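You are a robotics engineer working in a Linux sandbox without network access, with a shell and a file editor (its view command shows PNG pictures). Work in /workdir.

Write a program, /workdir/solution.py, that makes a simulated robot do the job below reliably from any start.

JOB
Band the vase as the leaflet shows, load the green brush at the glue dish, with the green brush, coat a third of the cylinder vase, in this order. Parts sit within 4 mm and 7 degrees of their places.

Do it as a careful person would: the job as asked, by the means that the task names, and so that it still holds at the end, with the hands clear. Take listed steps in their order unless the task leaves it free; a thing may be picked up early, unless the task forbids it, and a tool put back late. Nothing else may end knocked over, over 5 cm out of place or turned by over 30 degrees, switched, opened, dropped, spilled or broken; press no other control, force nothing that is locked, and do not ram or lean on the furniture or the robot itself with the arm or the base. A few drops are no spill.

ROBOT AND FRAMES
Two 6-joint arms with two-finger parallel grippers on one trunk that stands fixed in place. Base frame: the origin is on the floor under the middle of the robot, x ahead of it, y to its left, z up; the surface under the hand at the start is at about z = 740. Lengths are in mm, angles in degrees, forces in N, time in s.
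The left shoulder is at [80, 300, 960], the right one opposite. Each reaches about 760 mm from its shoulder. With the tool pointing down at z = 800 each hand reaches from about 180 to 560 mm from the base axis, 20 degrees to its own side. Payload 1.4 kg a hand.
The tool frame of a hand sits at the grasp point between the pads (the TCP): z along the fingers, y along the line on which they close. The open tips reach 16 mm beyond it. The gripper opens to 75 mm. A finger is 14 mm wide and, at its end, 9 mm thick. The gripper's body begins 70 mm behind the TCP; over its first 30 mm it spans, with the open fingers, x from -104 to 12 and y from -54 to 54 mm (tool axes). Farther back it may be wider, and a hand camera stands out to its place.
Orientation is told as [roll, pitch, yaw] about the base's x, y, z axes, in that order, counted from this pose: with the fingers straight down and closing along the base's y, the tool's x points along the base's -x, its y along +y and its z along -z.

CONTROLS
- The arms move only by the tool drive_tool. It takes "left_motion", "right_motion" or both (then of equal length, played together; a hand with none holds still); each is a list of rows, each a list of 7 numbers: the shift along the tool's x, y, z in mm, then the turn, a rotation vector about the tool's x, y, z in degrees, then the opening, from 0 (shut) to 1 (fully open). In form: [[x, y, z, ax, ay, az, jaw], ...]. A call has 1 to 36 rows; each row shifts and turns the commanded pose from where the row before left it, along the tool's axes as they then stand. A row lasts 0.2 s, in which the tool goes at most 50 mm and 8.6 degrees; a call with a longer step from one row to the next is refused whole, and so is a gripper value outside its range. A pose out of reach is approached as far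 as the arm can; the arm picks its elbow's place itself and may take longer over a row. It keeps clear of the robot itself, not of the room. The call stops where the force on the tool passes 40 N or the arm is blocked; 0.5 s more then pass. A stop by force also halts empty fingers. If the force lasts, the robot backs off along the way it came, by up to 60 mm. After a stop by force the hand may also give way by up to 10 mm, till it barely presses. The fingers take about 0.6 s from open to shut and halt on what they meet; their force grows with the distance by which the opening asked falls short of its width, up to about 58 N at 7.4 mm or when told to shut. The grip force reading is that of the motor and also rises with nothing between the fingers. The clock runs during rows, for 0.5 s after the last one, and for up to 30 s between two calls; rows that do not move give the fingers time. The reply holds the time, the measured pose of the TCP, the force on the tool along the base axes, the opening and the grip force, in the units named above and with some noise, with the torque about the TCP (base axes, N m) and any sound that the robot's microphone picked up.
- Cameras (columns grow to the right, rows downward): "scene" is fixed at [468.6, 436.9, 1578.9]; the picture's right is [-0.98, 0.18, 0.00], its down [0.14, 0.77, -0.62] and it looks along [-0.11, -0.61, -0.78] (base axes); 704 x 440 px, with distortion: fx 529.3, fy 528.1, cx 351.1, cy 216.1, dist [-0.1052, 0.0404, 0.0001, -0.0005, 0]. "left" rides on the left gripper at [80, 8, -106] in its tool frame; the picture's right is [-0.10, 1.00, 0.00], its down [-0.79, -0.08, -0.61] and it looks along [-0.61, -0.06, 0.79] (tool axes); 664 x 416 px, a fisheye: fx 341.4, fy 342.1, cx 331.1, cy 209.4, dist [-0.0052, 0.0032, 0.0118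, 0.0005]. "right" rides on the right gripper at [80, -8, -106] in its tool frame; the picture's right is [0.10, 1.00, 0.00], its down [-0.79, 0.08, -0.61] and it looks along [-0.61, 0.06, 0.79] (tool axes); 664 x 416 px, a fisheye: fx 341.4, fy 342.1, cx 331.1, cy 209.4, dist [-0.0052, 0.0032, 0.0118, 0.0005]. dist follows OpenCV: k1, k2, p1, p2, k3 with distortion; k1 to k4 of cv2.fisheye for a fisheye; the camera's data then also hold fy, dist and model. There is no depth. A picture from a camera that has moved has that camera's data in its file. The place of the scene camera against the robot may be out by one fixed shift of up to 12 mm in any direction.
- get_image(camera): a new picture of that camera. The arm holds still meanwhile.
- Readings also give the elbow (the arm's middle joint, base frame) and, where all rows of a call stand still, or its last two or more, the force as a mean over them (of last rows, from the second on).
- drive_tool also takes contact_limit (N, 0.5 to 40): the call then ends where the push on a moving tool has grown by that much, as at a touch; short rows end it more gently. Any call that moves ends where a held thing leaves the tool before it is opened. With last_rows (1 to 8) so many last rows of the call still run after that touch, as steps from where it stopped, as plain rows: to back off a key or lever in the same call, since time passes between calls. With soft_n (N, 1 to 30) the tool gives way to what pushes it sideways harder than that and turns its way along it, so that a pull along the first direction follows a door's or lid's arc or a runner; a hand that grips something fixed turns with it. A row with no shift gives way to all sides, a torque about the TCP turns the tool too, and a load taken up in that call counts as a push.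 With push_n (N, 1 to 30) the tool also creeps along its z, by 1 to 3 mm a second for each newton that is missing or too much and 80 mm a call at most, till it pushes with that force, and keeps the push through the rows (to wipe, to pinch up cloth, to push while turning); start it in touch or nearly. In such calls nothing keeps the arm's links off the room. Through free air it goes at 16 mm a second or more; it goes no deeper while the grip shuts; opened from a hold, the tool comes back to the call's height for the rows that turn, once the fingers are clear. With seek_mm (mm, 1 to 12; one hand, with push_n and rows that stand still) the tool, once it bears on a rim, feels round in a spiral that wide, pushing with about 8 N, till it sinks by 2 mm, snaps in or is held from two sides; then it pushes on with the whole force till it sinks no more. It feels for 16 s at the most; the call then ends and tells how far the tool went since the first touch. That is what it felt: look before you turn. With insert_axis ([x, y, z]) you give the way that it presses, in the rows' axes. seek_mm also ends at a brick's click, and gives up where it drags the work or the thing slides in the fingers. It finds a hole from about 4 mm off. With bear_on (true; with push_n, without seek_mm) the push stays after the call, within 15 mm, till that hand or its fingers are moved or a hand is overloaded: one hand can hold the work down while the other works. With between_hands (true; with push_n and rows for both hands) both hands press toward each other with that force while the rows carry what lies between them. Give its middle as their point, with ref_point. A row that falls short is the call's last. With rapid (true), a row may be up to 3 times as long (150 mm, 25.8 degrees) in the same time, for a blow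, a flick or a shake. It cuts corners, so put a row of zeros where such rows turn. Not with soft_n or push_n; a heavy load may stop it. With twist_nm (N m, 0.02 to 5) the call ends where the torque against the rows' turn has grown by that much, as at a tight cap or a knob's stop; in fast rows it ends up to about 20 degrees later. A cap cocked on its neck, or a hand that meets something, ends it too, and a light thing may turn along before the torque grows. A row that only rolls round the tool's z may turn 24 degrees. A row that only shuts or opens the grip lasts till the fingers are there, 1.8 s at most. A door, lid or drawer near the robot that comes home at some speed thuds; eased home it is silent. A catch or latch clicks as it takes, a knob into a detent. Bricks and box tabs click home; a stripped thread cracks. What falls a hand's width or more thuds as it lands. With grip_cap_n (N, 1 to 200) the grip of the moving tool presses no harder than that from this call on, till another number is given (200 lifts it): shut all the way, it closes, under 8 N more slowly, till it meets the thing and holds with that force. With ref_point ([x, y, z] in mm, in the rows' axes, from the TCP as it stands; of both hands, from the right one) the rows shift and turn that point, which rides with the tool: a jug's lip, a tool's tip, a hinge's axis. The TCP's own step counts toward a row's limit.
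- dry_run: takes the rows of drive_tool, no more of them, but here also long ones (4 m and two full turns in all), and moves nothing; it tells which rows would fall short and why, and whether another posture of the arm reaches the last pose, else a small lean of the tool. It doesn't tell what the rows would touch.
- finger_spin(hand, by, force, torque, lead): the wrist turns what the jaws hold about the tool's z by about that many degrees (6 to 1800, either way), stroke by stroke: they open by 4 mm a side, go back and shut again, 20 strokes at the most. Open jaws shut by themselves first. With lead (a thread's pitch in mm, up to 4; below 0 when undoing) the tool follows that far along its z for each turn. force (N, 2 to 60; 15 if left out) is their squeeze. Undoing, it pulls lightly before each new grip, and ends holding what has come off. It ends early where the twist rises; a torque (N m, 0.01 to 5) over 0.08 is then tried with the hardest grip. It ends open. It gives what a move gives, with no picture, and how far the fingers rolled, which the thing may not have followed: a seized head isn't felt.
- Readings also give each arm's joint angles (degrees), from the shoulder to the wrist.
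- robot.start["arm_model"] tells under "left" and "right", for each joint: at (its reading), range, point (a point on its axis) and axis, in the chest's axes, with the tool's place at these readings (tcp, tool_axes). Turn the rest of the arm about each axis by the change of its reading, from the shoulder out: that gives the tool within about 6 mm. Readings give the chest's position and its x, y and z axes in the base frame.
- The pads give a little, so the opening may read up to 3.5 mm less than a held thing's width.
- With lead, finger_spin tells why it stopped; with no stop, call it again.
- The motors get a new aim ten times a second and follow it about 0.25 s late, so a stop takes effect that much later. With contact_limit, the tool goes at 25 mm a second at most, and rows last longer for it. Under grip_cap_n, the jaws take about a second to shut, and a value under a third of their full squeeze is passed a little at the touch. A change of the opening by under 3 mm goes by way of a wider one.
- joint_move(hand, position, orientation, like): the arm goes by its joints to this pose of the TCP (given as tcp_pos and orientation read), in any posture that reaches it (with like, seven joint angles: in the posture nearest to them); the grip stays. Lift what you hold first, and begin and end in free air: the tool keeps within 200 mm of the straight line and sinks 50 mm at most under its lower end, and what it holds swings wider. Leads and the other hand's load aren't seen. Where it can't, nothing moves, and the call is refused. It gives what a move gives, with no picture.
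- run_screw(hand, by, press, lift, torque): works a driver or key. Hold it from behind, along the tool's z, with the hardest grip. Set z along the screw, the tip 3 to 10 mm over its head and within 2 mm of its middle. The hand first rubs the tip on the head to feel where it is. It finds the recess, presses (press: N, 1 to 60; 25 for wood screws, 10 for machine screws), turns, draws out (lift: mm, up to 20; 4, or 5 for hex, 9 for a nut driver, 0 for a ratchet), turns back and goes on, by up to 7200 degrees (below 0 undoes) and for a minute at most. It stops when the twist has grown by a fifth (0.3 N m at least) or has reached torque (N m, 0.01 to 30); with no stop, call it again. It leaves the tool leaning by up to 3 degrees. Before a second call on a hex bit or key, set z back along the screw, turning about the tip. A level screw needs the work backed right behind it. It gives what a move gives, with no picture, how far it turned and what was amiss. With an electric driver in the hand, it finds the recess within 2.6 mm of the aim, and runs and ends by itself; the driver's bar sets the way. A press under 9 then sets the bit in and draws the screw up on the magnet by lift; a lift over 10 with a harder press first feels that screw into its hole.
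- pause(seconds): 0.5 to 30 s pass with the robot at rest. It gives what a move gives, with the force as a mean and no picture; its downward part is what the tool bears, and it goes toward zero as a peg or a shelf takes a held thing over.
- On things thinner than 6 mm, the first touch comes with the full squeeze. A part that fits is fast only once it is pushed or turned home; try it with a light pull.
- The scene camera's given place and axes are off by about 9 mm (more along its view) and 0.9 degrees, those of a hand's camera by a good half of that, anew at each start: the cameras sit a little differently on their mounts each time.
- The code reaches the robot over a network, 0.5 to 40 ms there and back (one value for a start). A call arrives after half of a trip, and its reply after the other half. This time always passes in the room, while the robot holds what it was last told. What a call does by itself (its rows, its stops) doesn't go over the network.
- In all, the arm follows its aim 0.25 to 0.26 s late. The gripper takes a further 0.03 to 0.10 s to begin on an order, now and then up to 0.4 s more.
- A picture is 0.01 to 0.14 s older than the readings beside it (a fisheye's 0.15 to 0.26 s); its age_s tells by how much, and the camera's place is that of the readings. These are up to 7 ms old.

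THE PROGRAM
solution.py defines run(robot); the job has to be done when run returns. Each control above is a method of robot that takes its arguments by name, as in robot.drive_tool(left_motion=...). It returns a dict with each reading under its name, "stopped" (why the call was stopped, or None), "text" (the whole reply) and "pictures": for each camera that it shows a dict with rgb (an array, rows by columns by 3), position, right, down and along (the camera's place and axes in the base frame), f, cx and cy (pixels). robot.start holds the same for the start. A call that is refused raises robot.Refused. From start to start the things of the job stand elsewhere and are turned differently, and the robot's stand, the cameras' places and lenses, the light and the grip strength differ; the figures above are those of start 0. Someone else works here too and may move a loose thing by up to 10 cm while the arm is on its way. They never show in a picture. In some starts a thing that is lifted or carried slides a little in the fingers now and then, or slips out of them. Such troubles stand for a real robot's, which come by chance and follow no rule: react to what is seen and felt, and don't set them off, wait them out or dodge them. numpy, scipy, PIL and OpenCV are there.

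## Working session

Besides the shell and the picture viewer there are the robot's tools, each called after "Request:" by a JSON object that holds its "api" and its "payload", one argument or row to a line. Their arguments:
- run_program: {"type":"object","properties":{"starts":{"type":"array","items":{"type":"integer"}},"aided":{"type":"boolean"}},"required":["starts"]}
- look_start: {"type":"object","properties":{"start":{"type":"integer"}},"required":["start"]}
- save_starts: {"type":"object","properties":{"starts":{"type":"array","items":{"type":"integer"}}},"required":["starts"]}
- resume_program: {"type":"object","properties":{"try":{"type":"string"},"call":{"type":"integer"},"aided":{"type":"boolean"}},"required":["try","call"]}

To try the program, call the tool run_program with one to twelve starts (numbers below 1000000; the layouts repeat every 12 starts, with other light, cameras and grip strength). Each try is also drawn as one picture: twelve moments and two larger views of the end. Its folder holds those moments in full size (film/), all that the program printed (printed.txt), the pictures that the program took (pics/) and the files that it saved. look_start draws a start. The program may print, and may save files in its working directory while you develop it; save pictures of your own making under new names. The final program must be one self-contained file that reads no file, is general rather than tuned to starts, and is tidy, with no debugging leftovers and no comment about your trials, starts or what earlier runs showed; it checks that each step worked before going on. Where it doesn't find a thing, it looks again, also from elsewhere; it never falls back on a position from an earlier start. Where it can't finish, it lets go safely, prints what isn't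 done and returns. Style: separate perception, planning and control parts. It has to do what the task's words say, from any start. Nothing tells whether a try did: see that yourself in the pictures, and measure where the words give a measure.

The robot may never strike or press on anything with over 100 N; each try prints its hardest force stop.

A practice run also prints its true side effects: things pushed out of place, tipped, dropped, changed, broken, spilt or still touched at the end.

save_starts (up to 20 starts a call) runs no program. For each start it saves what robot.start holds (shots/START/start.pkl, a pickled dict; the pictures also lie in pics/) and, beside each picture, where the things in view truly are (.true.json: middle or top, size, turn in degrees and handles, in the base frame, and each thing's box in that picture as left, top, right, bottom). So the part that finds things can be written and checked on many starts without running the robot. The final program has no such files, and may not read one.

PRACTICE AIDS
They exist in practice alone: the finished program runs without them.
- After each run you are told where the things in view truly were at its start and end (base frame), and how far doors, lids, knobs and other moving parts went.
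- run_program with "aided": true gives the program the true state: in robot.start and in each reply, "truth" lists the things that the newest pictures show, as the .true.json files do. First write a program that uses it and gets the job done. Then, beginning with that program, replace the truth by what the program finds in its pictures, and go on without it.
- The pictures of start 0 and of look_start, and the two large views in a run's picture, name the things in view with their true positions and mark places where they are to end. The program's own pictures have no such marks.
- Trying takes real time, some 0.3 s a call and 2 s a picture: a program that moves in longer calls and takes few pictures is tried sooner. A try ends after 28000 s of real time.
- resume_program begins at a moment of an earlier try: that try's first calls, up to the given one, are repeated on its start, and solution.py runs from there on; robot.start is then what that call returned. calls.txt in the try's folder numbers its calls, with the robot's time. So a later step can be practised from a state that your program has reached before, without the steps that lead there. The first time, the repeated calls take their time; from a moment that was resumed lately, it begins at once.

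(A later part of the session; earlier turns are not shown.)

Request:
{"api": "run_program", "payload": {
  "starts": [36,37,38,39,40,41,42,43,44,45,46,47],
  "aided": true
}}

```text
start 36: the program ran to its end; ended at 48 s after 28 calls; force stops 0; side effects: none; picture: runs/021_start36/film.png
truly, at the start (base frame, mm): glass pedestal middle [410.0, -245.0, 780.0], turned 48.0 degrees; cylinder vase middle [534.0, -84.0, 820.0], turned -95.0 degrees; wide rhinestone band middle [208.0, -277.0, 757.0], turned -142.0 degrees; lipped rhinestone band middle [310.0, -334.0, 756.0], turned -101.0 degrees; green brush middle [331.0, -97.0, 771.0], turned -130.0 degrees; glue dish middle [621.0, 40.0, 753.0], turned -3.0 degrees; vase leaflet middle [526.0, -386.0, 873.0], turned -132.0 degrees; vase project board middle [385.0, -158.0, 756.0], turned -130.0 degrees
truly, at the end (base frame, mm): glass pedestal middle [410.0, -245.0, 780.0], turned 48.0 degrees; cylinder vase middle [534.0, -84.0, 820.0], turned -95.0 degrees; wide rhinestone band middle [208.0, -277.0, 757.0], turned -142.0 degrees; lipped rhinestone band middle [310.0, -334.0, 756.0], turned -101.0 degrees; green brush middle [331.0, -97.0, 771.0], turned -130.0 degrees; glue dish middle [621.0, 40.0, 753.0], turned -3.0 degrees; vase project board middle [385.0, -158.0, 756.0], turned -130.0 degrees; vase leaflet middle [526.0, -386.0, 873.0], turned -132.0 degrees
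0.6284708380699158 True
slide left [ 1.58 -0.97 -1.32 -0.18  0.21 -0.13] joint err [-0.16  0.52 -0.16 -0.14  0.16 -0.02] F [ 0.6 -1.1  0.9]
slide right [-0.78 -0.38 -1.73  0.07  0.19  0.03] joint err [-0.13  0.01  0.41 -0.23 -0.05 -0.16] F [-0.2 -0.9 -0.2]
plan 0.0 [ 23.36  -1.38 107.63  63.92  89.82  -1.02] dist 380
look 4 right survey True
plan 0.0 [  6.2   -1.75 117.75  71.04  88.96  -2.72] dist 330
look 6 right survey True
go right [-0.54 -0.89  0.5   0.07 -0.04 -0.19] joint err [-0.28 -0.13  0.    0.09 -0.07 -0.1 ]
plan 0.0 [-55.01  25.96  75.59  60.53  89.77  -0.71] dist 380
look 9 left survey True
plan 0.0 [-29.31  51.98  37.02  80.35  91.37  -0.49] dist 330
look 11 left survey True
go left [ 0.04  1.16 -0.12  0.38  0.23 -0.16] joint err [-0.02  0.21 -0.13  0.13 -0.4   0.14]
look 13 scene survey True
board [ 387.47 -156.91 -129.59] [385.0, -158.0, 756.0] -130.0
plan 0.0 [ -7.96   9.69 134.15  27.03  88.55  -2.06] dist 190
look 15 right lipped True
plan 0.3 [  8.63  18.07 131.32  45.58  88.33  -2.06] dist 190
look 17 right wide True
plan 0.0 [ 36.36   7.33 125.13  30.04  88.5   -2.43] dist 230
look 19 right brush True
plan 0.1 [  8.49  10.32 119.64  32.6   88.48  -2.23] dist 228
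look 21 right pedestal True
plan 0.0 [24.08 24.63 97.63 23.88 88.49 -2.23] dist 230
look 23 right vase True
go right [ 1.88  1.65 -1.88  0.08  0.06  0.07] joint err [ 0.36  0.44  0.02 -0.39 -0.07  0.29]
plan 0.0 [-40.27  40.03  70.73  34.49  90.76  -0.62] dist 230
look 26 left vase True
plan 0.2 [-25.93  57.3   50.39  45.66  90.88  -0.31] dist 230
look 28 left dish True
saved end 28

start 37: the program ran to its end; ended at 48 s after 28 calls; force stops 0; side effects: none; picture: runs/021_start37/film.png
truly, at the start (base frame, mm): glass pedestal middle [453.0, -74.0, 780.0], turned -140.0 degrees; cylinder vase middle [612.0, -80.0, 809.0], turned 90.0 degrees; wide rhinestone band middle [240.0, -146.0, 758.0], turned 24.0 degrees; lipped rhinestone band middle [406.0, -231.0, 753.0], turned 117.0 degrees; green brush middle [362.0, 16.0, 771.0], turned -135.0 degrees; glue dish middle [709.0, 131.0, 753.0], turned 20.0 degrees; vase project board middle [410.0, -49.0, 756.0], turned -135.0 degrees; vase leaflet middle [630.0, -213.0, 873.0], turned -135.0 degrees
truly, at the end (base frame, mm): glass pedestal middle [453.0, -74.0, 780.0], turned -140.0 degrees; cylinder vase middle [612.0, -80.0, 809.0], turned 90.0 degrees; wide rhinestone band middle [240.0, -146.0, 758.0], turned 24.0 degrees; lipped rhinestone band middle [406.0, -231.0, 753.0], turned 117.0 degrees; green brush middle [362.0, 16.0, 771.0], turned -135.0 degrees; glue dish middle [709.0, 131.0, 753.0], turned 20.0 degrees; vase project board middle [410.0, -49.0, 756.0], turned -135.0 degrees; vase leaflet middle [630.0, -213.0, 873.0], turned -135.0 degrees
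0.7325999140739441 True
slide left [-1.93 -1.27 -0.82 -0.08  0.21 -0.13] joint err [-0.23 -0.25  0.46  0.    0.06 -0.09] F [ 0.1  1.1 -0.6]
slide right [ 0.57 -2.13 -3.11 -0.22 -0.09 -0.07] joint err [-0.33  0.06  0.63 -0.8   0.21 -0.27] F [ 0.4  0.3 -0.4]
plan 0.0 [30.61 10.07 91.66 68.43 89.7  -1.7 ] dist 380
look 4 right survey True
plan 0.0 [ 30.6    9.96 101.32  79.19  91.84  -5.34] dist 330
look 6 right survey True
go right [ 0.05  0.8  -0.85 -0.12 -0.22  0.02] joint err [ 0.25 -0.21  0.35 -0.37  0.11  0.23]
plan 0.0 [-42.37  29.03  66.63  74.5   90.23   1.3 ] dist 380
look 9 left survey True
plan 0.0 [-17.85  53.27  34.62  80.72  88.98  -1.49] dist 330
look 11 left survey True
go left [-0.76  2.42  0.84 -0.01  0.46 -0.19] joint err [ 0.51  0.3  -0.38  0.55 -0.03  0.7 ]
look 13 scene survey True
board [ 417.02  -48.95 -134.84] [410.0, -49.0, 756.0] -135.0
plan 0.0 [ 11.14  18.07 121.39  26.96  91.91  -4.89] dist 190
look 15 right lipped False
plan 0.1 [ 39.86  12.01 126.97  43.49  91.7   -5.46] dist 190
look 17 right wide True
plan 0.0 [45.23 24.9  99.39 42.14 91.49 -5.66] dist 230
look 19 right brush True
plan 0.0 [29.53 34.9  88.51 42.86 91.59 -4.93] dist 190
look 21 right pedestal True
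plan 0.0 [21.7  37.93 77.63 34.38 91.45 -4.36] dist 230
look 23 right vase True
go right [ 1.72  1.13  0.68 -0.35 -0.44  0.04] joint err [ 0.47 -0.07 -0.16 -0.24  0.33  0.43]
plan 0.0 [-36.11  58.22  40.87  45.67  88.51  -2.33] dist 230
look 26 left vase True
plan 0.0 [-15.87  58.27  53.51  33.11  88.45  -2.18] dist 230
look 28 left dish True
saved end 28

start 38: the program ran to its end; ended at 47 s after 28 calls; force stops 0; side effects: none; picture: runs/021_start38/film.png
truly, at the start (base frame, mm): glass pedestal middle [579.0, -48.0, 780.0], turned 80.0 degrees; cylinder vase middle [571.0, 90.0, 820.0], turned 145.0 degrees; wide rhinestone band middle [411.0, -247.0, 758.0], turned 159.0 degrees; lipped rhinestone band middle [513.0, -210.0, 756.0], turned -154.0 degrees; green brush middle [400.0, -85.0, 771.0], turned -89.0 degrees; glue dish middle [482.0, 258.0, 753.0], turned -109.0 degrees; vase project board middle [480.0, -96.0, 756.0], turned -89.0 degrees
truly, at the end (base frame, mm): glass pedestal middle [579.0, -48.0, 780.0], turned 80.0 degrees; cylinder vase middle [571.0, 90.0, 820.0], turned 145.0 degrees; wide rhinestone band middle [411.0, -247.0, 758.0], turned 159.0 degrees; lipped rhinestone band middle [513.0, -210.0, 756.0], turned -154.0 degrees; green brush middle [400.0, -85.0, 771.0], turned -89.0 degrees; glue dish middle [482.0, 258.0, 753.0], turned -109.0 degrees; vase project board middle [480.0, -96.0, 756.0], turned -89.0 degrees; vase leaflet middle [785.0, 28.0, 873.0], turned -87.0 degrees
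0.7238683104515076 True
slide left [-0.69  0.38 -0.52 -0.07 -0.01  0.07] joint err [ 0.15 -0.14  0.26 -0.11  0.07  0.09] F [ 0.2  0.5 -0.4]
slide right [ 0.87 -0.03 -1.32  0.08  0.11 -0.07] joint err [-0.05  0.29  0.04 -0.22 -0.07  0.02] F [ 1.4 -0.1  0. ]
plan 0.0 [23.52 19.54 79.96 70.66 89.76 -1.33] dist 380
look 4 right survey True
plan 0.0 [ 3.65 25.13 80.24 73.13 88.4  -4.83] dist 330
look 6 right survey True
go right [-2.13 -0.17 -0.61 -0.01  0.32 -0.02] joint err [-0.06 -0.17  0.36  0.13  0.03 -0.04]
plan 0.0 [-42.52  31.85  68.72  61.51  90.28   0.87] dist 380
look 9 left survey True
plan 0.0 [-18.48  32.5   70.44  73.06  90.13  -4.27] dist 330
look 11 left survey True
go left [-1.36  0.87  0.63  0.21  0.48 -0.05] joint err [ 0.05  0.14 -0.19  0.51 -0.25  0.11]
look 13 scene survey True
board [480.68 -99.15 -89.53] [480.0, -96.0, 756.0] -89.0
plan 0.0 [11.54 37.3  90.07 34.98 88.6  -3.62] dist 190
look 15 right lipped True
plan 0.0 [  8.66  16.25 121.52  24.58  88.57  -3.97] dist 190
look 17 right wide True
plan 0.0 [ 31.92  15.81 110.81  35.62  88.41  -4.26] dist 230
look 19 right brush True
plan 0.0 [25.81 53.38 57.62 42.87 88.38 -3.87] dist 190
look 21 right pedestal True
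plan 0.0 [37.05 49.31 54.46 41.85 88.13 -3.91] dist 230
look 23 right vase True
go right [-0.7  -1.11  1.57 -0.21  0.06 -0.04] joint err [-0.12 -0.09 -0.26  0.39  0.22 -0.09]
plan 0.0 [-22.27  26.14  95.17  22.35  89.76  -5.42] dist 230
look 26 left vase True
plan 0.0 [ -5.46  21.31 110.42  28.12  89.73  -4.99] dist 230
look 28 left dish True
saved end 28

start 39: the program ran to its end; ended at 48 s after 28 calls; force stops 0; side effects: none; picture: runs/021_start39/film.png
truly, at the start (base frame, mm): glass pedestal middle [457.0, 54.0, 780.0], turned -54.0 degrees; cylinder vase middle [552.0, -112.0, 820.0], turned 50.0 degrees; wide rhinestone band middle [276.0, -191.0, 758.0], turned -135.0 degrees; lipped rhinestone band middle [344.0, -322.0, 754.0], turned 37.0 degrees; green brush middle [277.0, -37.0, 746.0], turned -132.0 degrees; glue dish middle [641.0, 76.0, 753.0], turned 177.0 degrees; vase project board middle [410.0, -120.0, 756.0], turned -135.0 degrees; vase leaflet middle [653.0, -225.0, 873.0], turned -132.0 degrees
truly, at the end (base frame, mm): glass pedestal middle [457.0, 54.0, 780.0], turned -54.0 degrees; cylinder vase middle [552.0, -112.0, 820.0], turned 50.0 degrees; wide rhinestone band middle [276.0, -191.0, 758.0], turned -135.0 degrees; lipped rhinestone band middle [344.0, -322.0, 754.0], turned 37.0 degrees; green brush middle [277.0, -37.0, 746.0], turned -132.0 degrees; glue dish middle [641.0, 76.0, 753.0], turned 177.0 degrees; vase project board middle [410.0, -120.0, 756.0], turned -135.0 degrees; vase leaflet middle [653.0, -225.0, 873.0], turned -132.0 degrees
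0.8062933087348938 True
slide left [-0.15  0.63  0.59  0.22 -0.19 -0.13] joint err [-0.01 -0.21  0.03 -0.03 -0.2   0.12] F [0.3 0.  0.6]
slide right [ 0.48 -0.83 -2.12 -0.02  0.21  0.03] joint err [-0.14  0.3   0.23 -0.33  0.04 -0.18] F [-0.8 -0.4 -0.2]
plan 0.0 [25.5   6.39 96.9  66.87 89.69 -1.77] dist 380
look 4 right survey True
plan 0.0 [ 17.1    1.65 110.74  75.23  90.33  -2.97] dist 330
look 6 right survey True
go right [-1.57 -0.82  0.88 -0.25  0.08 -0.01] joint err [-0.05 -0.27  0.07  0.26  0.25 -0.04]
plan 0.0 [-49.48  44.31  43.02  82.82  89.94  -0.32] dist 380
look 9 left survey True
plan 0.0 [-24.99  32.22  64.44  67.04  89.09  -1.73] dist 396
look 11 left survey True
go left [ 0.8   2.61  1.    0.26 -0.27 -0.25] joint err [ 0.36 -0.05 -0.22 -0.02 -0.24  0.61]
look 13 scene survey True
board [ 422.1  -121.4  -134.73] [410.0, -120.0, 756.0] -135.0
plan 0.0 [ -4.31   2.46 140.82  20.05  89.76  -1.83] dist 190
look 15 right lipped True
plan 0.1 [ 27.36  11.39 128.71  39.42  89.84  -1.48] dist 190
look 17 right wide True
plan 0.0 [ 48.1    6.9  129.25  27.37  84.86 -16.12] dist 230
look 19 right brush True
plan 0.0 [42.18 51.95 58.61 52.08 89.68 -1.38] dist 190
look 21 right pedestal True
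plan 0.1 [ 21.12  21.25 101.13  24.61  89.95  -1.56] dist 230
look 23 right vase True
go right [ 0.98  1.01  2.03 -0.31 -0.49 -0.04] joint err [ 0.4  -0.27 -0.3   0.05  0.27  0.45]
plan 0.0 [-41.32  52.91  48.82  46.06  88.57  -2.34] dist 230
look 26 left vase True
plan 0.0 [-22.65  63.45  39.75  52.72  88.63  -2.62] dist 230
look 28 left dish True
saved end 28

start 40: the program ran to its end; ended at 49 s after 28 calls; force stops 0; side effects: none; picture: runs/021_start40/film.png
truly, at the start (base frame, mm): glass pedestal middle [416.0, -247.0, 780.0], turned 151.0 degrees; cylinder vase middle [511.0, -137.0, 820.0], turned -149.0 degrees; wide rhinestone band middle [208.0, -256.0, 758.0], turned -100.0 degrees; lipped rhinestone band middle [217.0, -397.0, 748.0], turned 138.0 degrees; green brush middle [287.0, -67.0, 750.0], turned -120.0 degrees; glue dish middle [620.0, 40.0, 753.0], turned 159.0 degrees; vase leaflet middle [594.0, -318.0, 873.0], turned -135.0 degrees; vase project board middle [375.0, -156.0, 756.0], turned -135.0 degrees
truly, at the end (base frame, mm): glass pedestal middle [416.0, -247.0, 780.0], turned 151.0 degrees; cylinder vase middle [511.0, -137.0, 820.0], turned -149.0 degrees; wide rhinestone band middle [208.0, -256.0, 758.0], turned -100.0 degrees; lipped rhinestone band middle [217.0, -397.0, 748.0], turned 138.0 degrees; green brush middle [287.0, -67.0, 750.0], turned -120.0 degrees; glue dish middle [620.0, 40.0, 753.0], turned 159.0 degrees; vase project board middle [375.0, -156.0, 756.0], turned -135.0 degrees; vase leaflet middle [594.0, -318.0, 873.0], turned -135.0 degrees
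0.7283823490142822 True
slide left [-1.14  2.14  0.19  0.12 -0.09 -0.23] joint err [ 0.38 -0.3   0.23 -0.03 -0.11  0.61] F [ 1.4  0.  -0.4]
slide right [ 0.62  0.43 -0.73  0.07  0.19  0.03] joint err [ 0.07  0.3  -0.09 -0.02 -0.06  0.04] F [-0.3  0.8  0.2]
plan 0.0 [ 22.46  -8.53 114.03  64.67  89.78  -1.22] dist 380
look 4 right survey True
plan 0.0 [ 11.22  -9.19 123.49  70.15  89.9   -0.43] dist 330
look 6 right survey True
go right [-0.43  0.11 -0.31 -0.24 -0.17  0.31] joint err [ 0.22 -0.27  0.3  -0.22  0.23 -0.09]
plan 0.0 [-55.54  45.98  42.76  81.41  90.13   0.75] dist 380
look 9 left survey True
plan 0.0 [-27.73  28.97  72.3   62.98  90.55   0.76] dist 396
look 11 left survey True
go left [ 0.92  0.23  0.66  0.15  0.1  -0.14] joint err [-0.09  0.28 -0.41  0.22 -0.16  0.05]
look 13 scene survey True
board [ 375.71 -162.92 -135.73] [375.0, -156.0, 756.0] -135.0
plan 0.2 [-30.21  23.87 124.28  44.54  89.89   1.04] dist 190
look 15 right lipped False
plan 0.2 [ 18.85  17.11 131.14  44.31  89.55   1.77] dist 190
look 17 right wide True
plan 0.0 [ 45.99   6.14 131.28  23.12  85.76 -12.05] dist 230
look 19 right brush True
plan 0.1 [ 10.03   9.6  120.07  30.27  90.02   1.17] dist 228
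look 21 right pedestal True
plan 0.0 [ 21.59  14.39 111.45  17.68  90.15   1.51] dist 230
look 23 right vase True
go right [ 3.14 -1.12  0.56 -0.31 -0.32  0.23] joint err [ 0.03  0.38 -0.54 -0.2   0.28 -0.21]
plan 0.0 [-43.04  50.92  55.    42.31  90.24  -1.05] dist 230
look 26 left vase True
plan 0.1 [-23.97  64.93  39.15  52.19  90.07  -0.93] dist 230
look 28 left dish True
saved end 28

start 41: the program ran to its end; ended at 49 s after 28 calls; force stops 0; side effects: none; picture: runs/021_start41/film.png
truly, at the start (base frame, mm): glass pedestal middle [437.0, 123.0, 780.0], turned -2.0 degrees; cylinder vase middle [550.0, -48.0, 820.0], turned 145.0 degrees; wide rhinestone band middle [200.0, -149.0, 758.0], turned 99.0 degrees; lipped rhinestone band middle [341.0, -277.0, 756.0], turned -115.0 degrees; green brush middle [242.0, -8.0, 746.0], turned 47.0 degrees; glue dish middle [693.0, 92.0, 753.0], turned -19.0 degrees; vase project board middle [375.0, -85.0, 756.0], turned -135.0 degrees; vase leaflet middle [584.0, -256.0, 873.0], turned -137.0 degrees
truly, at the end (base frame, mm): glass pedestal middle [437.0, 123.0, 780.0], turned -2.0 degrees; cylinder vase middle [550.0, -48.0, 820.0], turned 145.0 degrees; wide rhinestone band middle [200.0, -149.0, 758.0], turned 99.0 degrees; lipped rhinestone band middle [341.0, -277.0, 756.0], turned -115.0 degrees; green brush middle [242.0, -8.0, 746.0], turned 47.0 degrees; glue dish middle [693.0, 92.0, 753.0], turned -19.0 degrees; vase project board middle [375.0, -85.0, 756.0], turned -135.0 degrees; vase leaflet middle [584.0, -256.0, 873.0], turned -137.0 degrees
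0.7912716865539551 True
slide left [ 1.32 -0.43 -0.93 -0.07  0.19 -0.23] joint err [-0.12  0.45 -0.19 -0.07  0.05  0.11] F [ 0.4  0.2 -0.3]
slide right [-0.49  0.32 -1.13  0.07  0.09  0.03] joint err [ 0.03 -0.02  0.3  -0.17 -0.06 -0.01] F [-0.1  0.9 -1.4]
plan 0.0 [ 32.05  -0.68 103.73  67.11  89.81  -1.05] dist 380
look 4 right survey True
plan 0.0 [ 30.16  -3.85 115.32  75.4   90.67  -2.22] dist 330
look 6 right survey True
go right [-0.58 -0.51  0.07 -0.21 -0.14 -0.13] joint err [-0.01 -0.25  0.2  -0.1   0.2   0.12]
plan 0.0 [-48.88  29.13  69.43  71.61  90.26   1.49] dist 380
look 9 left survey True
plan 0.0 [-21.3   36.52  54.26  77.77  91.47  -0.53] dist 396
look 11 left survey True
go left [-2.49 -1.07 -0.91 -0.26  0.46 -0.38] joint err [-0.11 -0.13  0.41  0.2   0.23  0.26]
look 13 scene survey True
board [ 375.53  -84.31 -134.71] [375.0, -85.0, 756.0] -135.0
plan 0.0 [  3.57   1.85 140.18  20.97  86.3  -15.12] dist 190
look 15 right lipped True
plan 0.5 [ 39.39  21.92 118.89  53.5   86.07  14.65] dist 190
look 17 right wide True
plan 0.2 [58.04 35.26 87.56 64.   90.31 -2.06] dist 230
look 19 right brush True
plan 0.0 [48.75 66.03 31.26 64.96 90.4  -1.25] dist 190
look 21 right pedestal True
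plan 0.1 [27.4  26.43 93.65 26.38 90.74 -1.58] dist 230
look 23 right vase True
go right [-0.24  0.2  -0.51  0.17 -0.06  0.18] joint err [-0.04 -0.1   0.2  -0.15 -0.17 -0.22]
plan 0.0 [-35.28  41.09  70.98  32.17  91.11  -1.79] dist 230
look 26 left vase True
plan 0.2 [-18.04  63.63  45.06  35.54  90.93  -1.59] dist 230
look 28 left dish False
saved end 28

start 42: the program ran to its end; ended at 47 s after 28 calls; force stops 0; side effects: none; picture: runs/021_start42/film.png
truly, at the start (base frame, mm): glass pedestal middle [498.0, -143.0, 780.0], turned 44.0 degrees; cylinder vase middle [679.0, -11.0, 820.0], turned -92.0 degrees; wide rhinestone band middle [320.0, -114.0, 758.0], turned 10.0 degrees; lipped rhinestone band middle [395.0, -222.0, 756.0], turned 24.0 degrees; green brush middle [449.0, 10.0, 771.0], turned -141.0 degrees; glue dish middle [718.0, 174.0, 753.0], turned 173.0 degrees; vase project board middle [490.0, -59.0, 756.0], turned -141.0 degrees; vase leaflet middle [701.0, -213.0, 873.0], turned -134.0 degrees
truly, at the end (base frame, mm): glass pedestal middle [498.0, -143.0, 780.0], turned 44.0 degrees; cylinder vase middle [679.0, -11.0, 820.0], turned -92.0 degrees; wide rhinestone band middle [320.0, -114.0, 758.0], turned 10.0 degrees; lipped rhinestone band middle [395.0, -222.0, 756.0], turned 24.0 degrees; green brush middle [449.0, 10.0, 771.0], turned -141.0 degrees; glue dish middle [718.0, 174.0, 753.0], turned 173.0 degrees; vase project board middle [490.0, -59.0, 756.0], turned -141.0 degrees; vase leaflet middle [701.0, -213.0, 873.0], turned -134.0 degrees
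0.6697298884391785 True
slide left [ 0.07  0.02 -0.52  0.22  0.2   0.06] joint err [-0.13  0.19 -0.02  0.03 -0.23 -0.2 ] F [ 0.3 -0.3  0.6]
slide right [-0.39 -0.28 -0.93  0.17  0.09  0.33] joint err [-0.11  0.01  0.22 -0.12 -0.16 -0.45] F [-0.2 -0.4  0.4]
plan 0.0 [27.91 24.66 72.47 73.03 89.84 -0.93] dist 380
look 4 right survey True
plan 0.0 [24.44 20.28 87.65 79.56 86.88  0.15] dist 330
look 6 right survey True
go right [-0.52 -0.73 -0.17 -0.11  0.11  0.16] joint err [-0.07 -0.01  0.07  0.04  0.12 -0.23]
plan 0.0 [-39.29  30.38  72.44  59.26  90.29   0.89] dist 380
look 9 left survey True
plan 0.0 [-16.82  34.    70.38  48.49  91.5    0.94] dist 396
look 11 left survey True
go left [ 0.43 -1.77  0.16  0.09 -0.17 -0.16] joint err [-0.47 -0.1   0.03 -0.11 -0.07 -0.32]
look 13 scene survey True
board [ 490.83  -63.88 -140.67] [490.0, -59.0, 756.0] -141.0
plan 0.0 [ 11.93  14.03 125.52  23.58  86.66   0.67] dist 190
look 15 right lipped True
plan 0.0 [ 34.46   9.22 130.74  23.11  86.73   0.86] dist 190
look 17 right wide True
plan 0.0 [37.11 34.98 83.11 45.07 86.67  0.56] dist 230
look 19 right brush True
plan 0.0 [18.64 35.24 87.83 40.19 86.83  0.99] dist 190
look 21 right pedestal True
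plan 0.0 [23.9  48.65 63.01 27.24 86.65  1.11] dist 230
look 23 right vase True
go right [-0.19 -1.95  0.25 -0.35 -0.61 -0.15] joint err [-0.26 -0.58  0.4  -0.46  0.3  -0.11]
plan 0.0 [-26.54  57.55  47.72  31.5   90.77   0.04] dist 230
look 26 left vase True
plan 0.0 [-10.49  65.71  41.38  37.72  90.73   0.38] dist 230
look 28 left dish True
saved end 28

start 43: the program ran to its end; ended at 48 s after 28 calls; force stops 0; side effects: none; picture: runs/021_start43/film.png
truly, at the start (base frame, mm): glass pedestal middle [437.0, -150.0, 780.0], turned -127.0 degrees; cylinder vase middle [508.0, 60.0, 820.0], turned 118.0 degrees; wide rhinestone band middle [311.0, -85.0, 758.0], turned -135.0 degrees; lipped rhinestone band middle [346.0, -225.0, 753.0], turned -23.0 degrees; green brush middle [330.0, 69.0, 746.0], turned -138.0 degrees; glue dish middle [626.0, 211.0, 753.0], turned 42.0 degrees; vase leaflet middle [628.0, -203.0, 873.0], turned -135.0 degrees; vase project board middle [445.0, -14.0, 756.0], turned -135.0 degrees; teal ribbon spool middle [354.0, -714.0, 754.0], turned -135.0 degrees
truly, at the end (base frame, mm): glass pedestal middle [437.0, -150.0, 780.0], turned -127.0 degrees; cylinder vase middle [508.0, 60.0, 820.0], turned 118.0 degrees; wide rhinestone band middle [311.0, -85.0, 758.0], turned -135.0 degrees; lipped rhinestone band middle [346.0, -225.0, 753.0], turned -23.0 degrees; green brush middle [330.0, 69.0, 746.0], turned -138.0 degrees; glue dish middle [626.0, 211.0, 753.0], turned 42.0 degrees; vase project board middle [445.0, -14.0, 756.0], turned -135.0 degrees; vase leaflet middle [628.0, -203.0, 873.0], turned -135.0 degrees
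0.7535994052886963 True
slide left [ 0.67 -0.27 -1.12  0.02  0.11 -0.13] joint err [-0.11  0.23  0.05 -0.18 -0.03  0.02] F [0.8 0.1 0.8]
slide right [-0.03  0.58 -1.52 -0.12  0.11  0.03] joint err [ 0.21  0.07  0.3  -0.27  0.13  0.18] F [ 0.5 -0.8 -1. ]
plan 0.0 [33.69 25.47 73.87 70.82 89.88 -0.65] dist 380
look 4 right survey True
plan 0.0 [34.79 18.22 93.12 73.96 89.36  3.89] dist 330
look 6 right survey True
go right [-0.76 -0.17  0.04 -0.02  0.17  0.05] joint err [-0.02 -0.01  0.03  0.15  0.03 -0.07]
plan 0.0 [-39.73  30.33  67.5   72.34  89.97  -0.18] dist 380
look 9 left survey True
plan 0.0 [-13.47  33.47  64.34  66.27  89.85  -0.49] dist 396
look 11 left survey True
go left [-1.47 -0.04  0.71  0.17  0.18 -0.02] joint err [-0.1  -0.17  0.03  0.3  -0.18 -0.08]
look 13 scene survey True
board [ 451.53  -20.29 -135.3 ] [445.0, -14.0, 756.0] -135.0
plan 0.0 [ 16.13   7.48 137.05  16.57  89.43   4.47] dist 190
look 15 right lipped True
plan 0.0 [ 42.44  13.92 127.23  19.88  89.6    5.01] dist 190
look 17 right wide True
plan 0.0 [55.09 30.94 97.1  32.8  89.23  4.5 ] dist 230
look 19 right brush True
plan 0.0 [ 22.86  18.02 108.59  34.5   89.45   4.41] dist 228
look 21 right pedestal True
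plan 0.0 [39.99 33.43 83.17 28.08 89.6   4.66] dist 230
look 23 right vase True
go right [ 0.82 -0.43  0.24 -0.51 -0.01  0.01] joint err [ 0.24  0.14 -0.19 -0.    0.5   0.24]
plan 0.0 [-28.56  21.62 101.61  24.79  89.26  -1.56] dist 230
look 26 left vase True
plan 0.3 [-9.18 65.23 35.35 63.7  89.41 -1.42] dist 230
look 28 left dish True
saved end 28

start 44: the program ran to its end; ended at 48 s after 28 calls; force stops 0; side effects: none; picture: runs/021_start44/film.png
truly, at the start (base frame, mm): glass pedestal middle [498.0, 154.0, 778.0], turned -48.0 degrees; cylinder vase middle [503.0, 11.0, 820.0], turned -46.0 degrees; wide rhinestone band middle [311.0, -156.0, 758.0], turned -135.0 degrees; lipped rhinestone band middle [363.0, -284.0, 756.0], turned -50.0 degrees; green brush middle [362.0, 7.0, 750.0], turned 65.0 degrees; glue dish middle [759.0, 116.0, 753.0], turned -101.0 degrees; vase project board middle [445.0, -85.0, 756.0], turned -135.0 degrees; vase leaflet middle [653.0, -240.0, 873.0], turned -133.0 degrees
truly, at the end (base frame, mm): glass pedestal middle [498.0, 154.0, 778.0], turned -48.0 degrees; cylinder vase middle [503.0, 11.0, 820.0], turned -46.0 degrees; wide rhinestone band middle [311.0, -156.0, 758.0], turned -135.0 degrees; lipped rhinestone band middle [363.0, -284.0, 756.0], turned -50.0 degrees; green brush middle [362.0, 7.0, 750.0], turned 65.0 degrees; glue dish middle [759.0, 116.0, 753.0], turned -101.0 degrees; vase project board middle [445.0, -85.0, 756.0], turned -135.0 degrees; vase leaflet middle [653.0, -240.0, 873.0], turned -133.0 degrees
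0.7738803625106812 True
slide left [ 0.91 -0.53 -1.33  0.03 -0.01  0.07] joint err [-0.14  0.18  0.13 -0.32 -0.03 -0.2 ] F [-0.1  0.1 -0.6]
slide right [-1.14 -0.13 -0.31 -0.22 -0.09  0.03] joint err [ 0.09 -0.34  0.38 -0.15  0.21  0.06] F [-0.7  0.5 -0.6]
plan 0.0 [25.64 14.28 88.53 67.36 89.87 -0.75] dist 380
look 4 right survey True
plan 0.0 [21.07 13.95 98.45 78.25 90.35  2.97] dist 330
look 6 right survey True
go right [-0.27 -0.26  1.77 -0.08 -0.07 -0.25] joint err [-0.06 -0.12 -0.3   0.34  0.07  0.19]
plan 0.0 [-42.47  24.6   79.16  58.32  90.5    1.54] dist 380
look 9 left survey True
plan 0.0 [-18.2   35.36  59.95  68.2   91.45   1.18] dist 396
look 11 left survey True
go left [-0.63  0.85  0.19  0.12  0.25 -0.35] joint err [ 0.05  0.09 -0.09  0.24 -0.14  0.4 ]
look 13 scene survey True
board [ 458.51  -87.78 -134.72] [445.0, -85.0, 756.0] -135.0
plan 0.0 [  4.11   9.7  133.46  23.48  90.93   4.07] dist 190
look 15 right lipped True
plan 0.0 [ 29.87   7.1  135.84  23.85  86.69  -8.68] dist 190
look 17 right wide True
plan 0.0 [ 45.65  26.36 103.69  36.34  90.29   3.51] dist 230
look 19 right brush True
plan 0.1 [45.89 52.81 47.95 57.15 90.26  3.29] dist 276
look 21 right pedestal True
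plan 0.1 [35.24 27.39 92.81 29.89 90.53  3.59] dist 230
look 23 right vase True
go right [-0.51 -3.19 -1.39 -0.67 -0.12  0.27] joint err [-0.24 -0.21  0.51 -0.46  0.67 -0.51]
plan 0.0 [-32.86  21.4  101.56  24.5   90.83  -0.13] dist 230
look 26 left vase True
plan 0.3 [-14.5   65.53  47.2   26.76  90.82  -0.12] dist 230
look 28 left dish True
saved end 28

start 45: the program ran to its end; ended at 47 s after 28 calls; force stops 0; side effects: none; picture: runs/021_start45/film.png
truly, at the start (base frame, mm): glass pedestal middle [512.0, -98.0, 780.0], turned 177.0 degrees; cylinder vase middle [573.0, 2.0, 820.0], turned -138.0 degrees; wide rhinestone band middle [317.0, -116.0, 758.0], turned -41.0 degrees; lipped rhinestone band middle [392.0, -202.0, 756.0], turned -46.0 degrees; green brush middle [449.0, 5.0, 771.0], turned -138.0 degrees; glue dish middle [734.0, 169.0, 753.0], turned -82.0 degrees; vase project board middle [493.0, -62.0, 756.0], turned -138.0 degrees; vase leaflet middle [688.0, -264.0, 873.0], turned -145.0 degrees
truly, at the end (base frame, mm): glass pedestal middle [512.0, -98.0, 780.0], turned 177.0 degrees; cylinder vase middle [573.0, 2.0, 820.0], turned -138.0 degrees; wide rhinestone band middle [317.0, -116.0, 758.0], turned -41.0 degrees; lipped rhinestone band middle [392.0, -202.0, 756.0], turned -46.0 degrees; green brush middle [449.0, 5.0, 771.0], turned -138.0 degrees; glue dish middle [734.0, 169.0, 753.0], turned -82.0 degrees; vase project board middle [493.0, -62.0, 756.0], turned -138.0 degrees; vase leaflet middle [688.0, -264.0, 873.0], turned -145.0 degrees
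0.5758742690086365 True
slide left [ 0.32  0.18 -0.63 -0.17  0.19 -0.03] joint err [ 0.13  0.26 -0.07  0.02  0.15  0.16] F [-0.2 -0.5  0.7]
slide right [-0.32 -0.23 -2.02 -0.12  0.21  0.04] joint err [ 0.04  0.11  0.39 -0.3   0.14  0.  ] F [ 0.5  0.9 -1. ]
plan 0.0 [28.15 26.95 69.   74.22 89.76 -1.38] dist 380
look 4 right survey True
plan 0.0 [24.69 18.69 88.96 75.27 89.15 -1.98] dist 330
look 6 right survey True
go right [-1.06 -0.63 -0.29 -0.05  0.18  0.13] joint err [-0.1  -0.06  0.15  0.09  0.06 -0.23]
plan 0.0 [-39.72  28.49  75.6   58.    90.26   0.79] dist 380
look 9 left survey True
plan 0.0 [-16.6   36.58  67.63  52.94  89.46   4.84] dist 396
look 11 left survey True
go left [ 1.33  1.12  1.85  0.3  -0.27 -0.38] joint err [-0.01  0.04 -0.5   0.17 -0.28  0.36]
look 13 scene survey True
board [ 496.16  -69.1  -138.45] [493.0, -62.0, 756.0] -138.0
plan 0.0 [ 16.99  12.   126.91  19.53  88.91   0.21] dist 190
look 15 right lipped True
plan 0.0 [ 36.86   6.43 133.12  19.03  89.37   0.84] dist 190
look 17 right wide True
plan 0.0 [38.99 33.   85.16 40.4  89.24  0.45] dist 230
look 19 right brush True
plan 0.0 [24.86 40.1  78.55 39.7  89.08  0.32] dist 190
look 21 right pedestal True
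plan 0.0 [31.28 33.76 80.63 27.74 89.08  0.54] dist 230
look 23 right vase True
go right [ 2.15  0.7   0.35  0.03 -0.11  0.33] joint err [ 0.23  0.36 -0.42 -0.04 -0.04 -0.11]
plan 0.0 [-29.47  42.87  69.94  36.34  89.32   4.06] dist 230
look 26 left vase True
plan 0.1 [-10.53  63.21  53.    24.95  89.23   3.89] dist 230
look 28 left dish True
saved end 28

start 46: the program ran to its end; ended at 47 s after 28 calls; force stops 0; side effects: none; picture: runs/021_start46/film.png
truly, at the start (base frame, mm): glass pedestal middle [551.0, 182.0, 779.0], turned -49.0 degrees; cylinder vase middle [661.0, 121.0, 812.0], turned -134.0 degrees; wide rhinestone band middle [327.0, -69.0, 758.0], turned -139.0 degrees; lipped rhinestone band middle [424.0, -141.0, 756.0], turned 132.0 degrees; green brush middle [434.0, 39.0, 754.0], turned 155.0 degrees; glue dish middle [659.0, 305.0, 753.0], turned 20.0 degrees; vase project board middle [445.0, -14.0, 756.0], turned -135.0 degrees; vase leaflet middle [683.0, -128.0, 873.0], turned -134.0 degrees; teal ribbon spool middle [354.0, -714.0, 754.0], turned -135.0 degrees
truly, at the end (base frame, mm): glass pedestal middle [551.0, 182.0, 779.0], turned -49.0 degrees; cylinder vase middle [661.0, 121.0, 812.0], turned -134.0 degrees; wide rhinestone band middle [327.0, -69.0, 758.0], turned -139.0 degrees; lipped rhinestone band middle [424.0, -141.0, 756.0], turned 132.0 degrees; green brush middle [434.0, 39.0, 754.0], turned 155.0 degrees; glue dish middle [659.0, 305.0, 753.0], turned 20.0 degrees; vase project board middle [445.0, -14.0, 756.0], turned -135.0 degrees; vase leaflet middle [683.0, -128.0, 873.0], turned -134.0 degrees
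0.5416674017906189 True
slide left [-1.49 -2.53 -0.33 -0.17  0.19  0.07] joint err [-0.42 -0.18  0.28  0.11  0.16 -0.49] F [ 0.4 -0.4  0.1]
slide right [-0.12  0.18 -1.62 -0.22  0.3   0.04] joint err [ 0.2   0.23  0.2  -0.14  0.24  0.16] F [ 0.1  0.7 -0.8]
plan 0.0 [34.27 20.22 78.86 71.08 90.05  0.27] dist 380
look 4 right survey True
plan 0.0 [38.91 13.03 95.69 70.64 90.69  1.05] dist 330
look 6 right survey True
go right [-0.77 -2.23  1.19 -0.62 -0.    0.09] joint err [-0.09 -0.18 -0.1   0.23  0.62 -0.19]
plan 0.0 [-40.05  23.81  75.05  71.3   90.12   0.69] dist 380
look 9 left survey True
plan 0.0 [-12.28  30.22  67.95  65.51  90.42  -0.08] dist 396
look 11 left survey True
go left [ 3.4  -0.58  1.34 -0.1  -0.01 -0.42] joint err [-0.18  0.72 -1.02  0.3   0.1   0.24]
look 13 scene survey True
board [ 439.27  -20.55 -135.96] [445.0, -14.0, 756.0] -135.0
plan 0.0 [ 27.28  21.71 113.34  19.97  91.57   1.19] dist 190
look 15 right lipped True
plan 0.0 [ 45.92  13.88 123.91  17.35  92.63   2.47] dist 190
look 17 right wide True
plan 0.0 [46.27 36.25 83.33 35.39 92.31  1.51] dist 230
look 19 right brush True
plan 0.0 [48.17 65.2  33.27 40.02 92.58  1.23] dist 228
look 21 right pedestal False
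plan 0.0 [38.66 52.25 63.85  6.29 93.09  0.9 ] dist 230
look 23 right vase False
go right [-0.3   1.31  3.7   0.21 -0.15  0.08] joint err [ 0.17 -0.19 -0.69  0.74 -0.22  0.09]
plan 0.0 [-15.9   49.08  58.24  40.23  89.73  -1.74] dist 230
look 26 left vase True
plan 0.0 [ 0.98 55.48 55.05 45.03 89.55 -1.74] dist 230
look 28 left dish True
saved end 28

start 47: the program ran to its end; ended at 48 s after 28 calls; force stops 0; side effects: none; picture: runs/021_start47/film.png
truly, at the start (base frame, mm): glass pedestal middle [499.0, 25.0, 780.0], turned 136.0 degrees; cylinder vase middle [669.0, -38.0, 812.0], turned -32.0 degrees; wide rhinestone band middle [271.0, -45.0, 758.0], turned -56.0 degrees; lipped rhinestone band middle [366.0, -216.0, 754.0], turned 57.0 degrees; green brush middle [346.0, -29.0, 754.0], turned -45.0 degrees; glue dish middle [649.0, 181.0, 753.0], turned 42.0 degrees; vase leaflet middle [665.0, -177.0, 873.0], turned -135.0 degrees; vase project board middle [445.0, -14.0, 756.0], turned -135.0 degrees; teal ribbon spool middle [354.0, -714.0, 754.0], turned -135.0 degrees
truly, at the end (base frame, mm): glass pedestal middle [499.0, 25.0, 780.0], turned 136.0 degrees; cylinder vase middle [669.0, -38.0, 812.0], turned -32.0 degrees; wide rhinestone band middle [271.0, -45.0, 758.0], turned -56.0 degrees; lipped rhinestone band middle [366.0, -216.0, 754.0], turned 57.0 degrees; green brush middle [346.0, -29.0, 754.0], turned -45.0 degrees; glue dish middle [649.0, 181.0, 753.0], turned 42.0 degrees; vase project board middle [445.0, -14.0, 756.0], turned -135.0 degrees; vase leaflet middle [665.0, -177.0, 873.0], turned -135.0 degrees
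0.6247487664222717 True
slide left [-0.37 -0.72 -1.74 -0.07  0.49 -0.03] joint err [-0.14  0.35  0.14 -0.    0.03 -0.1 ] F [0.7 0.1 0.1]
slide right [ 0.97  0.78 -0.62 -0.02  0.11  0.03] joint err [ 0.21  0.29 -0.12 -0.07  0.03  0.17] F [ 0.8 -0.9 -0.1]
plan 0.0 [34.14 23.36 74.95 71.86 89.77 -1.32] dist 380
look 4 right survey True
plan 0.0 [33.94 16.43 92.51 76.05 88.19  2.03] dist 330
look 6 right survey True
go right [-1.19 -1.44  0.67 -0.53  0.02  0.24] joint err [ 0.04 -0.25  0.09  0.14  0.53 -0.21]
plan 0.0 [-39.36  28.54  70.29  71.33  90.04   0.2 ] dist 380
look 9 left survey True
plan 0.0 [-13.38  31.16  68.2   64.18  89.92   0.05] dist 396
look 11 left survey True
go left [ 0.33 -0.78  2.16  0.06 -0.1   0.14] joint err [-0.18 -0.03 -0.48  0.4  -0.05 -0.32]
look 13 scene survey True
board [ 449.29  -20.35 -135.46] [445.0, -14.0, 756.0] -135.0
plan 0.0 [ 15.31   8.45 133.2   19.03  87.79   2.84] dist 190
look 15 right lipped True
plan 0.0 [ 49.66  11.11 128.23  21.71  83.76  -9.64] dist 190
look 17 right wide True
plan 0.0 [ 43.67  15.07 116.07  29.28  87.85   3.29] dist 230
look 19 right brush True
plan 0.0 [36.96 55.61 51.52 53.26 87.92  3.54] dist 190
look 21 right pedestal True
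plan 0.0 [23.4  55.08 46.47 42.84 88.11  3.4 ] dist 230
look 23 right vase True
go right [-1.09  0.59 -0.07 -0.43  0.47  0.25] joint err [ 0.45  0.15 -0.04  0.33  0.46  0.2 ]
plan 0.0 [-29.01  58.98  47.29  33.14  89.33  -0.88] dist 230
look 26 left vase False
plan 0.0 [-11.52  55.47  57.32  42.84  89.27  -0.9 ] dist 230
look 28 left dish True
saved end 28
```

```bash
cd /workdir; ls -lt --time-style=full-iso runs/*/printed.txt | head -13
```

```text
-rw-r--r-- 1 agent agent 1578 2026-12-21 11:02:02.110910766 +0000 runs/021_start41/printed.txt
-rw-r--r-- 1 agent agent 1561 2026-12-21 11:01:59.183879658 +0000 runs/021_start38/printed.txt
-rw-r--r-- 1 agent agent 1562 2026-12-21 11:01:57.613515244 +0000 runs/021_start43/printed.txt
-rw-r--r-- 1 agent agent 1572 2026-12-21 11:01:57.507274913 +0000 runs/021_start37/printed.txt
-rw-r--r-- 1 agent agent 1581 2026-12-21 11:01:27.566266218 +0000 runs/021_start39/printed.txt
-rw-r--r-- 1 agent agent 1565 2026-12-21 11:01:26.434571155 +0000 runs/021_start45/printed.txt
-rw-r--r-- 1 agent agent 1590 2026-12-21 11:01:25.688949435 +0000 runs/021_start36/printed.txt
-rw-r--r-- 1 agent agent 1565 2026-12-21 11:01:25.411953864 +0000 runs/021_start42/printed.txt
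-rw-r--r-- 1 agent agent 1597 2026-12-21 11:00:56.243646148 +0000 runs/021_start40/printed.txt
-rw-r--r-- 1 agent agent 1569 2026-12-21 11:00:53.649017381 +0000 runs/021_start47/printed.txt
-rw-r--r-- 1 agent agent 1561 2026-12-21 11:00:53.562905632 +0000 runs/021_start46/printed.txt
-rw-r--r-- 1 agent agent 1571 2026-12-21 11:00:52.903682320 +0000 runs/021_start44/printed.txt
-rw-r--r-- 1 agent agent 2583 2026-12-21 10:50:24.151937830 +0000 runs/020_start9/printed.txt
```

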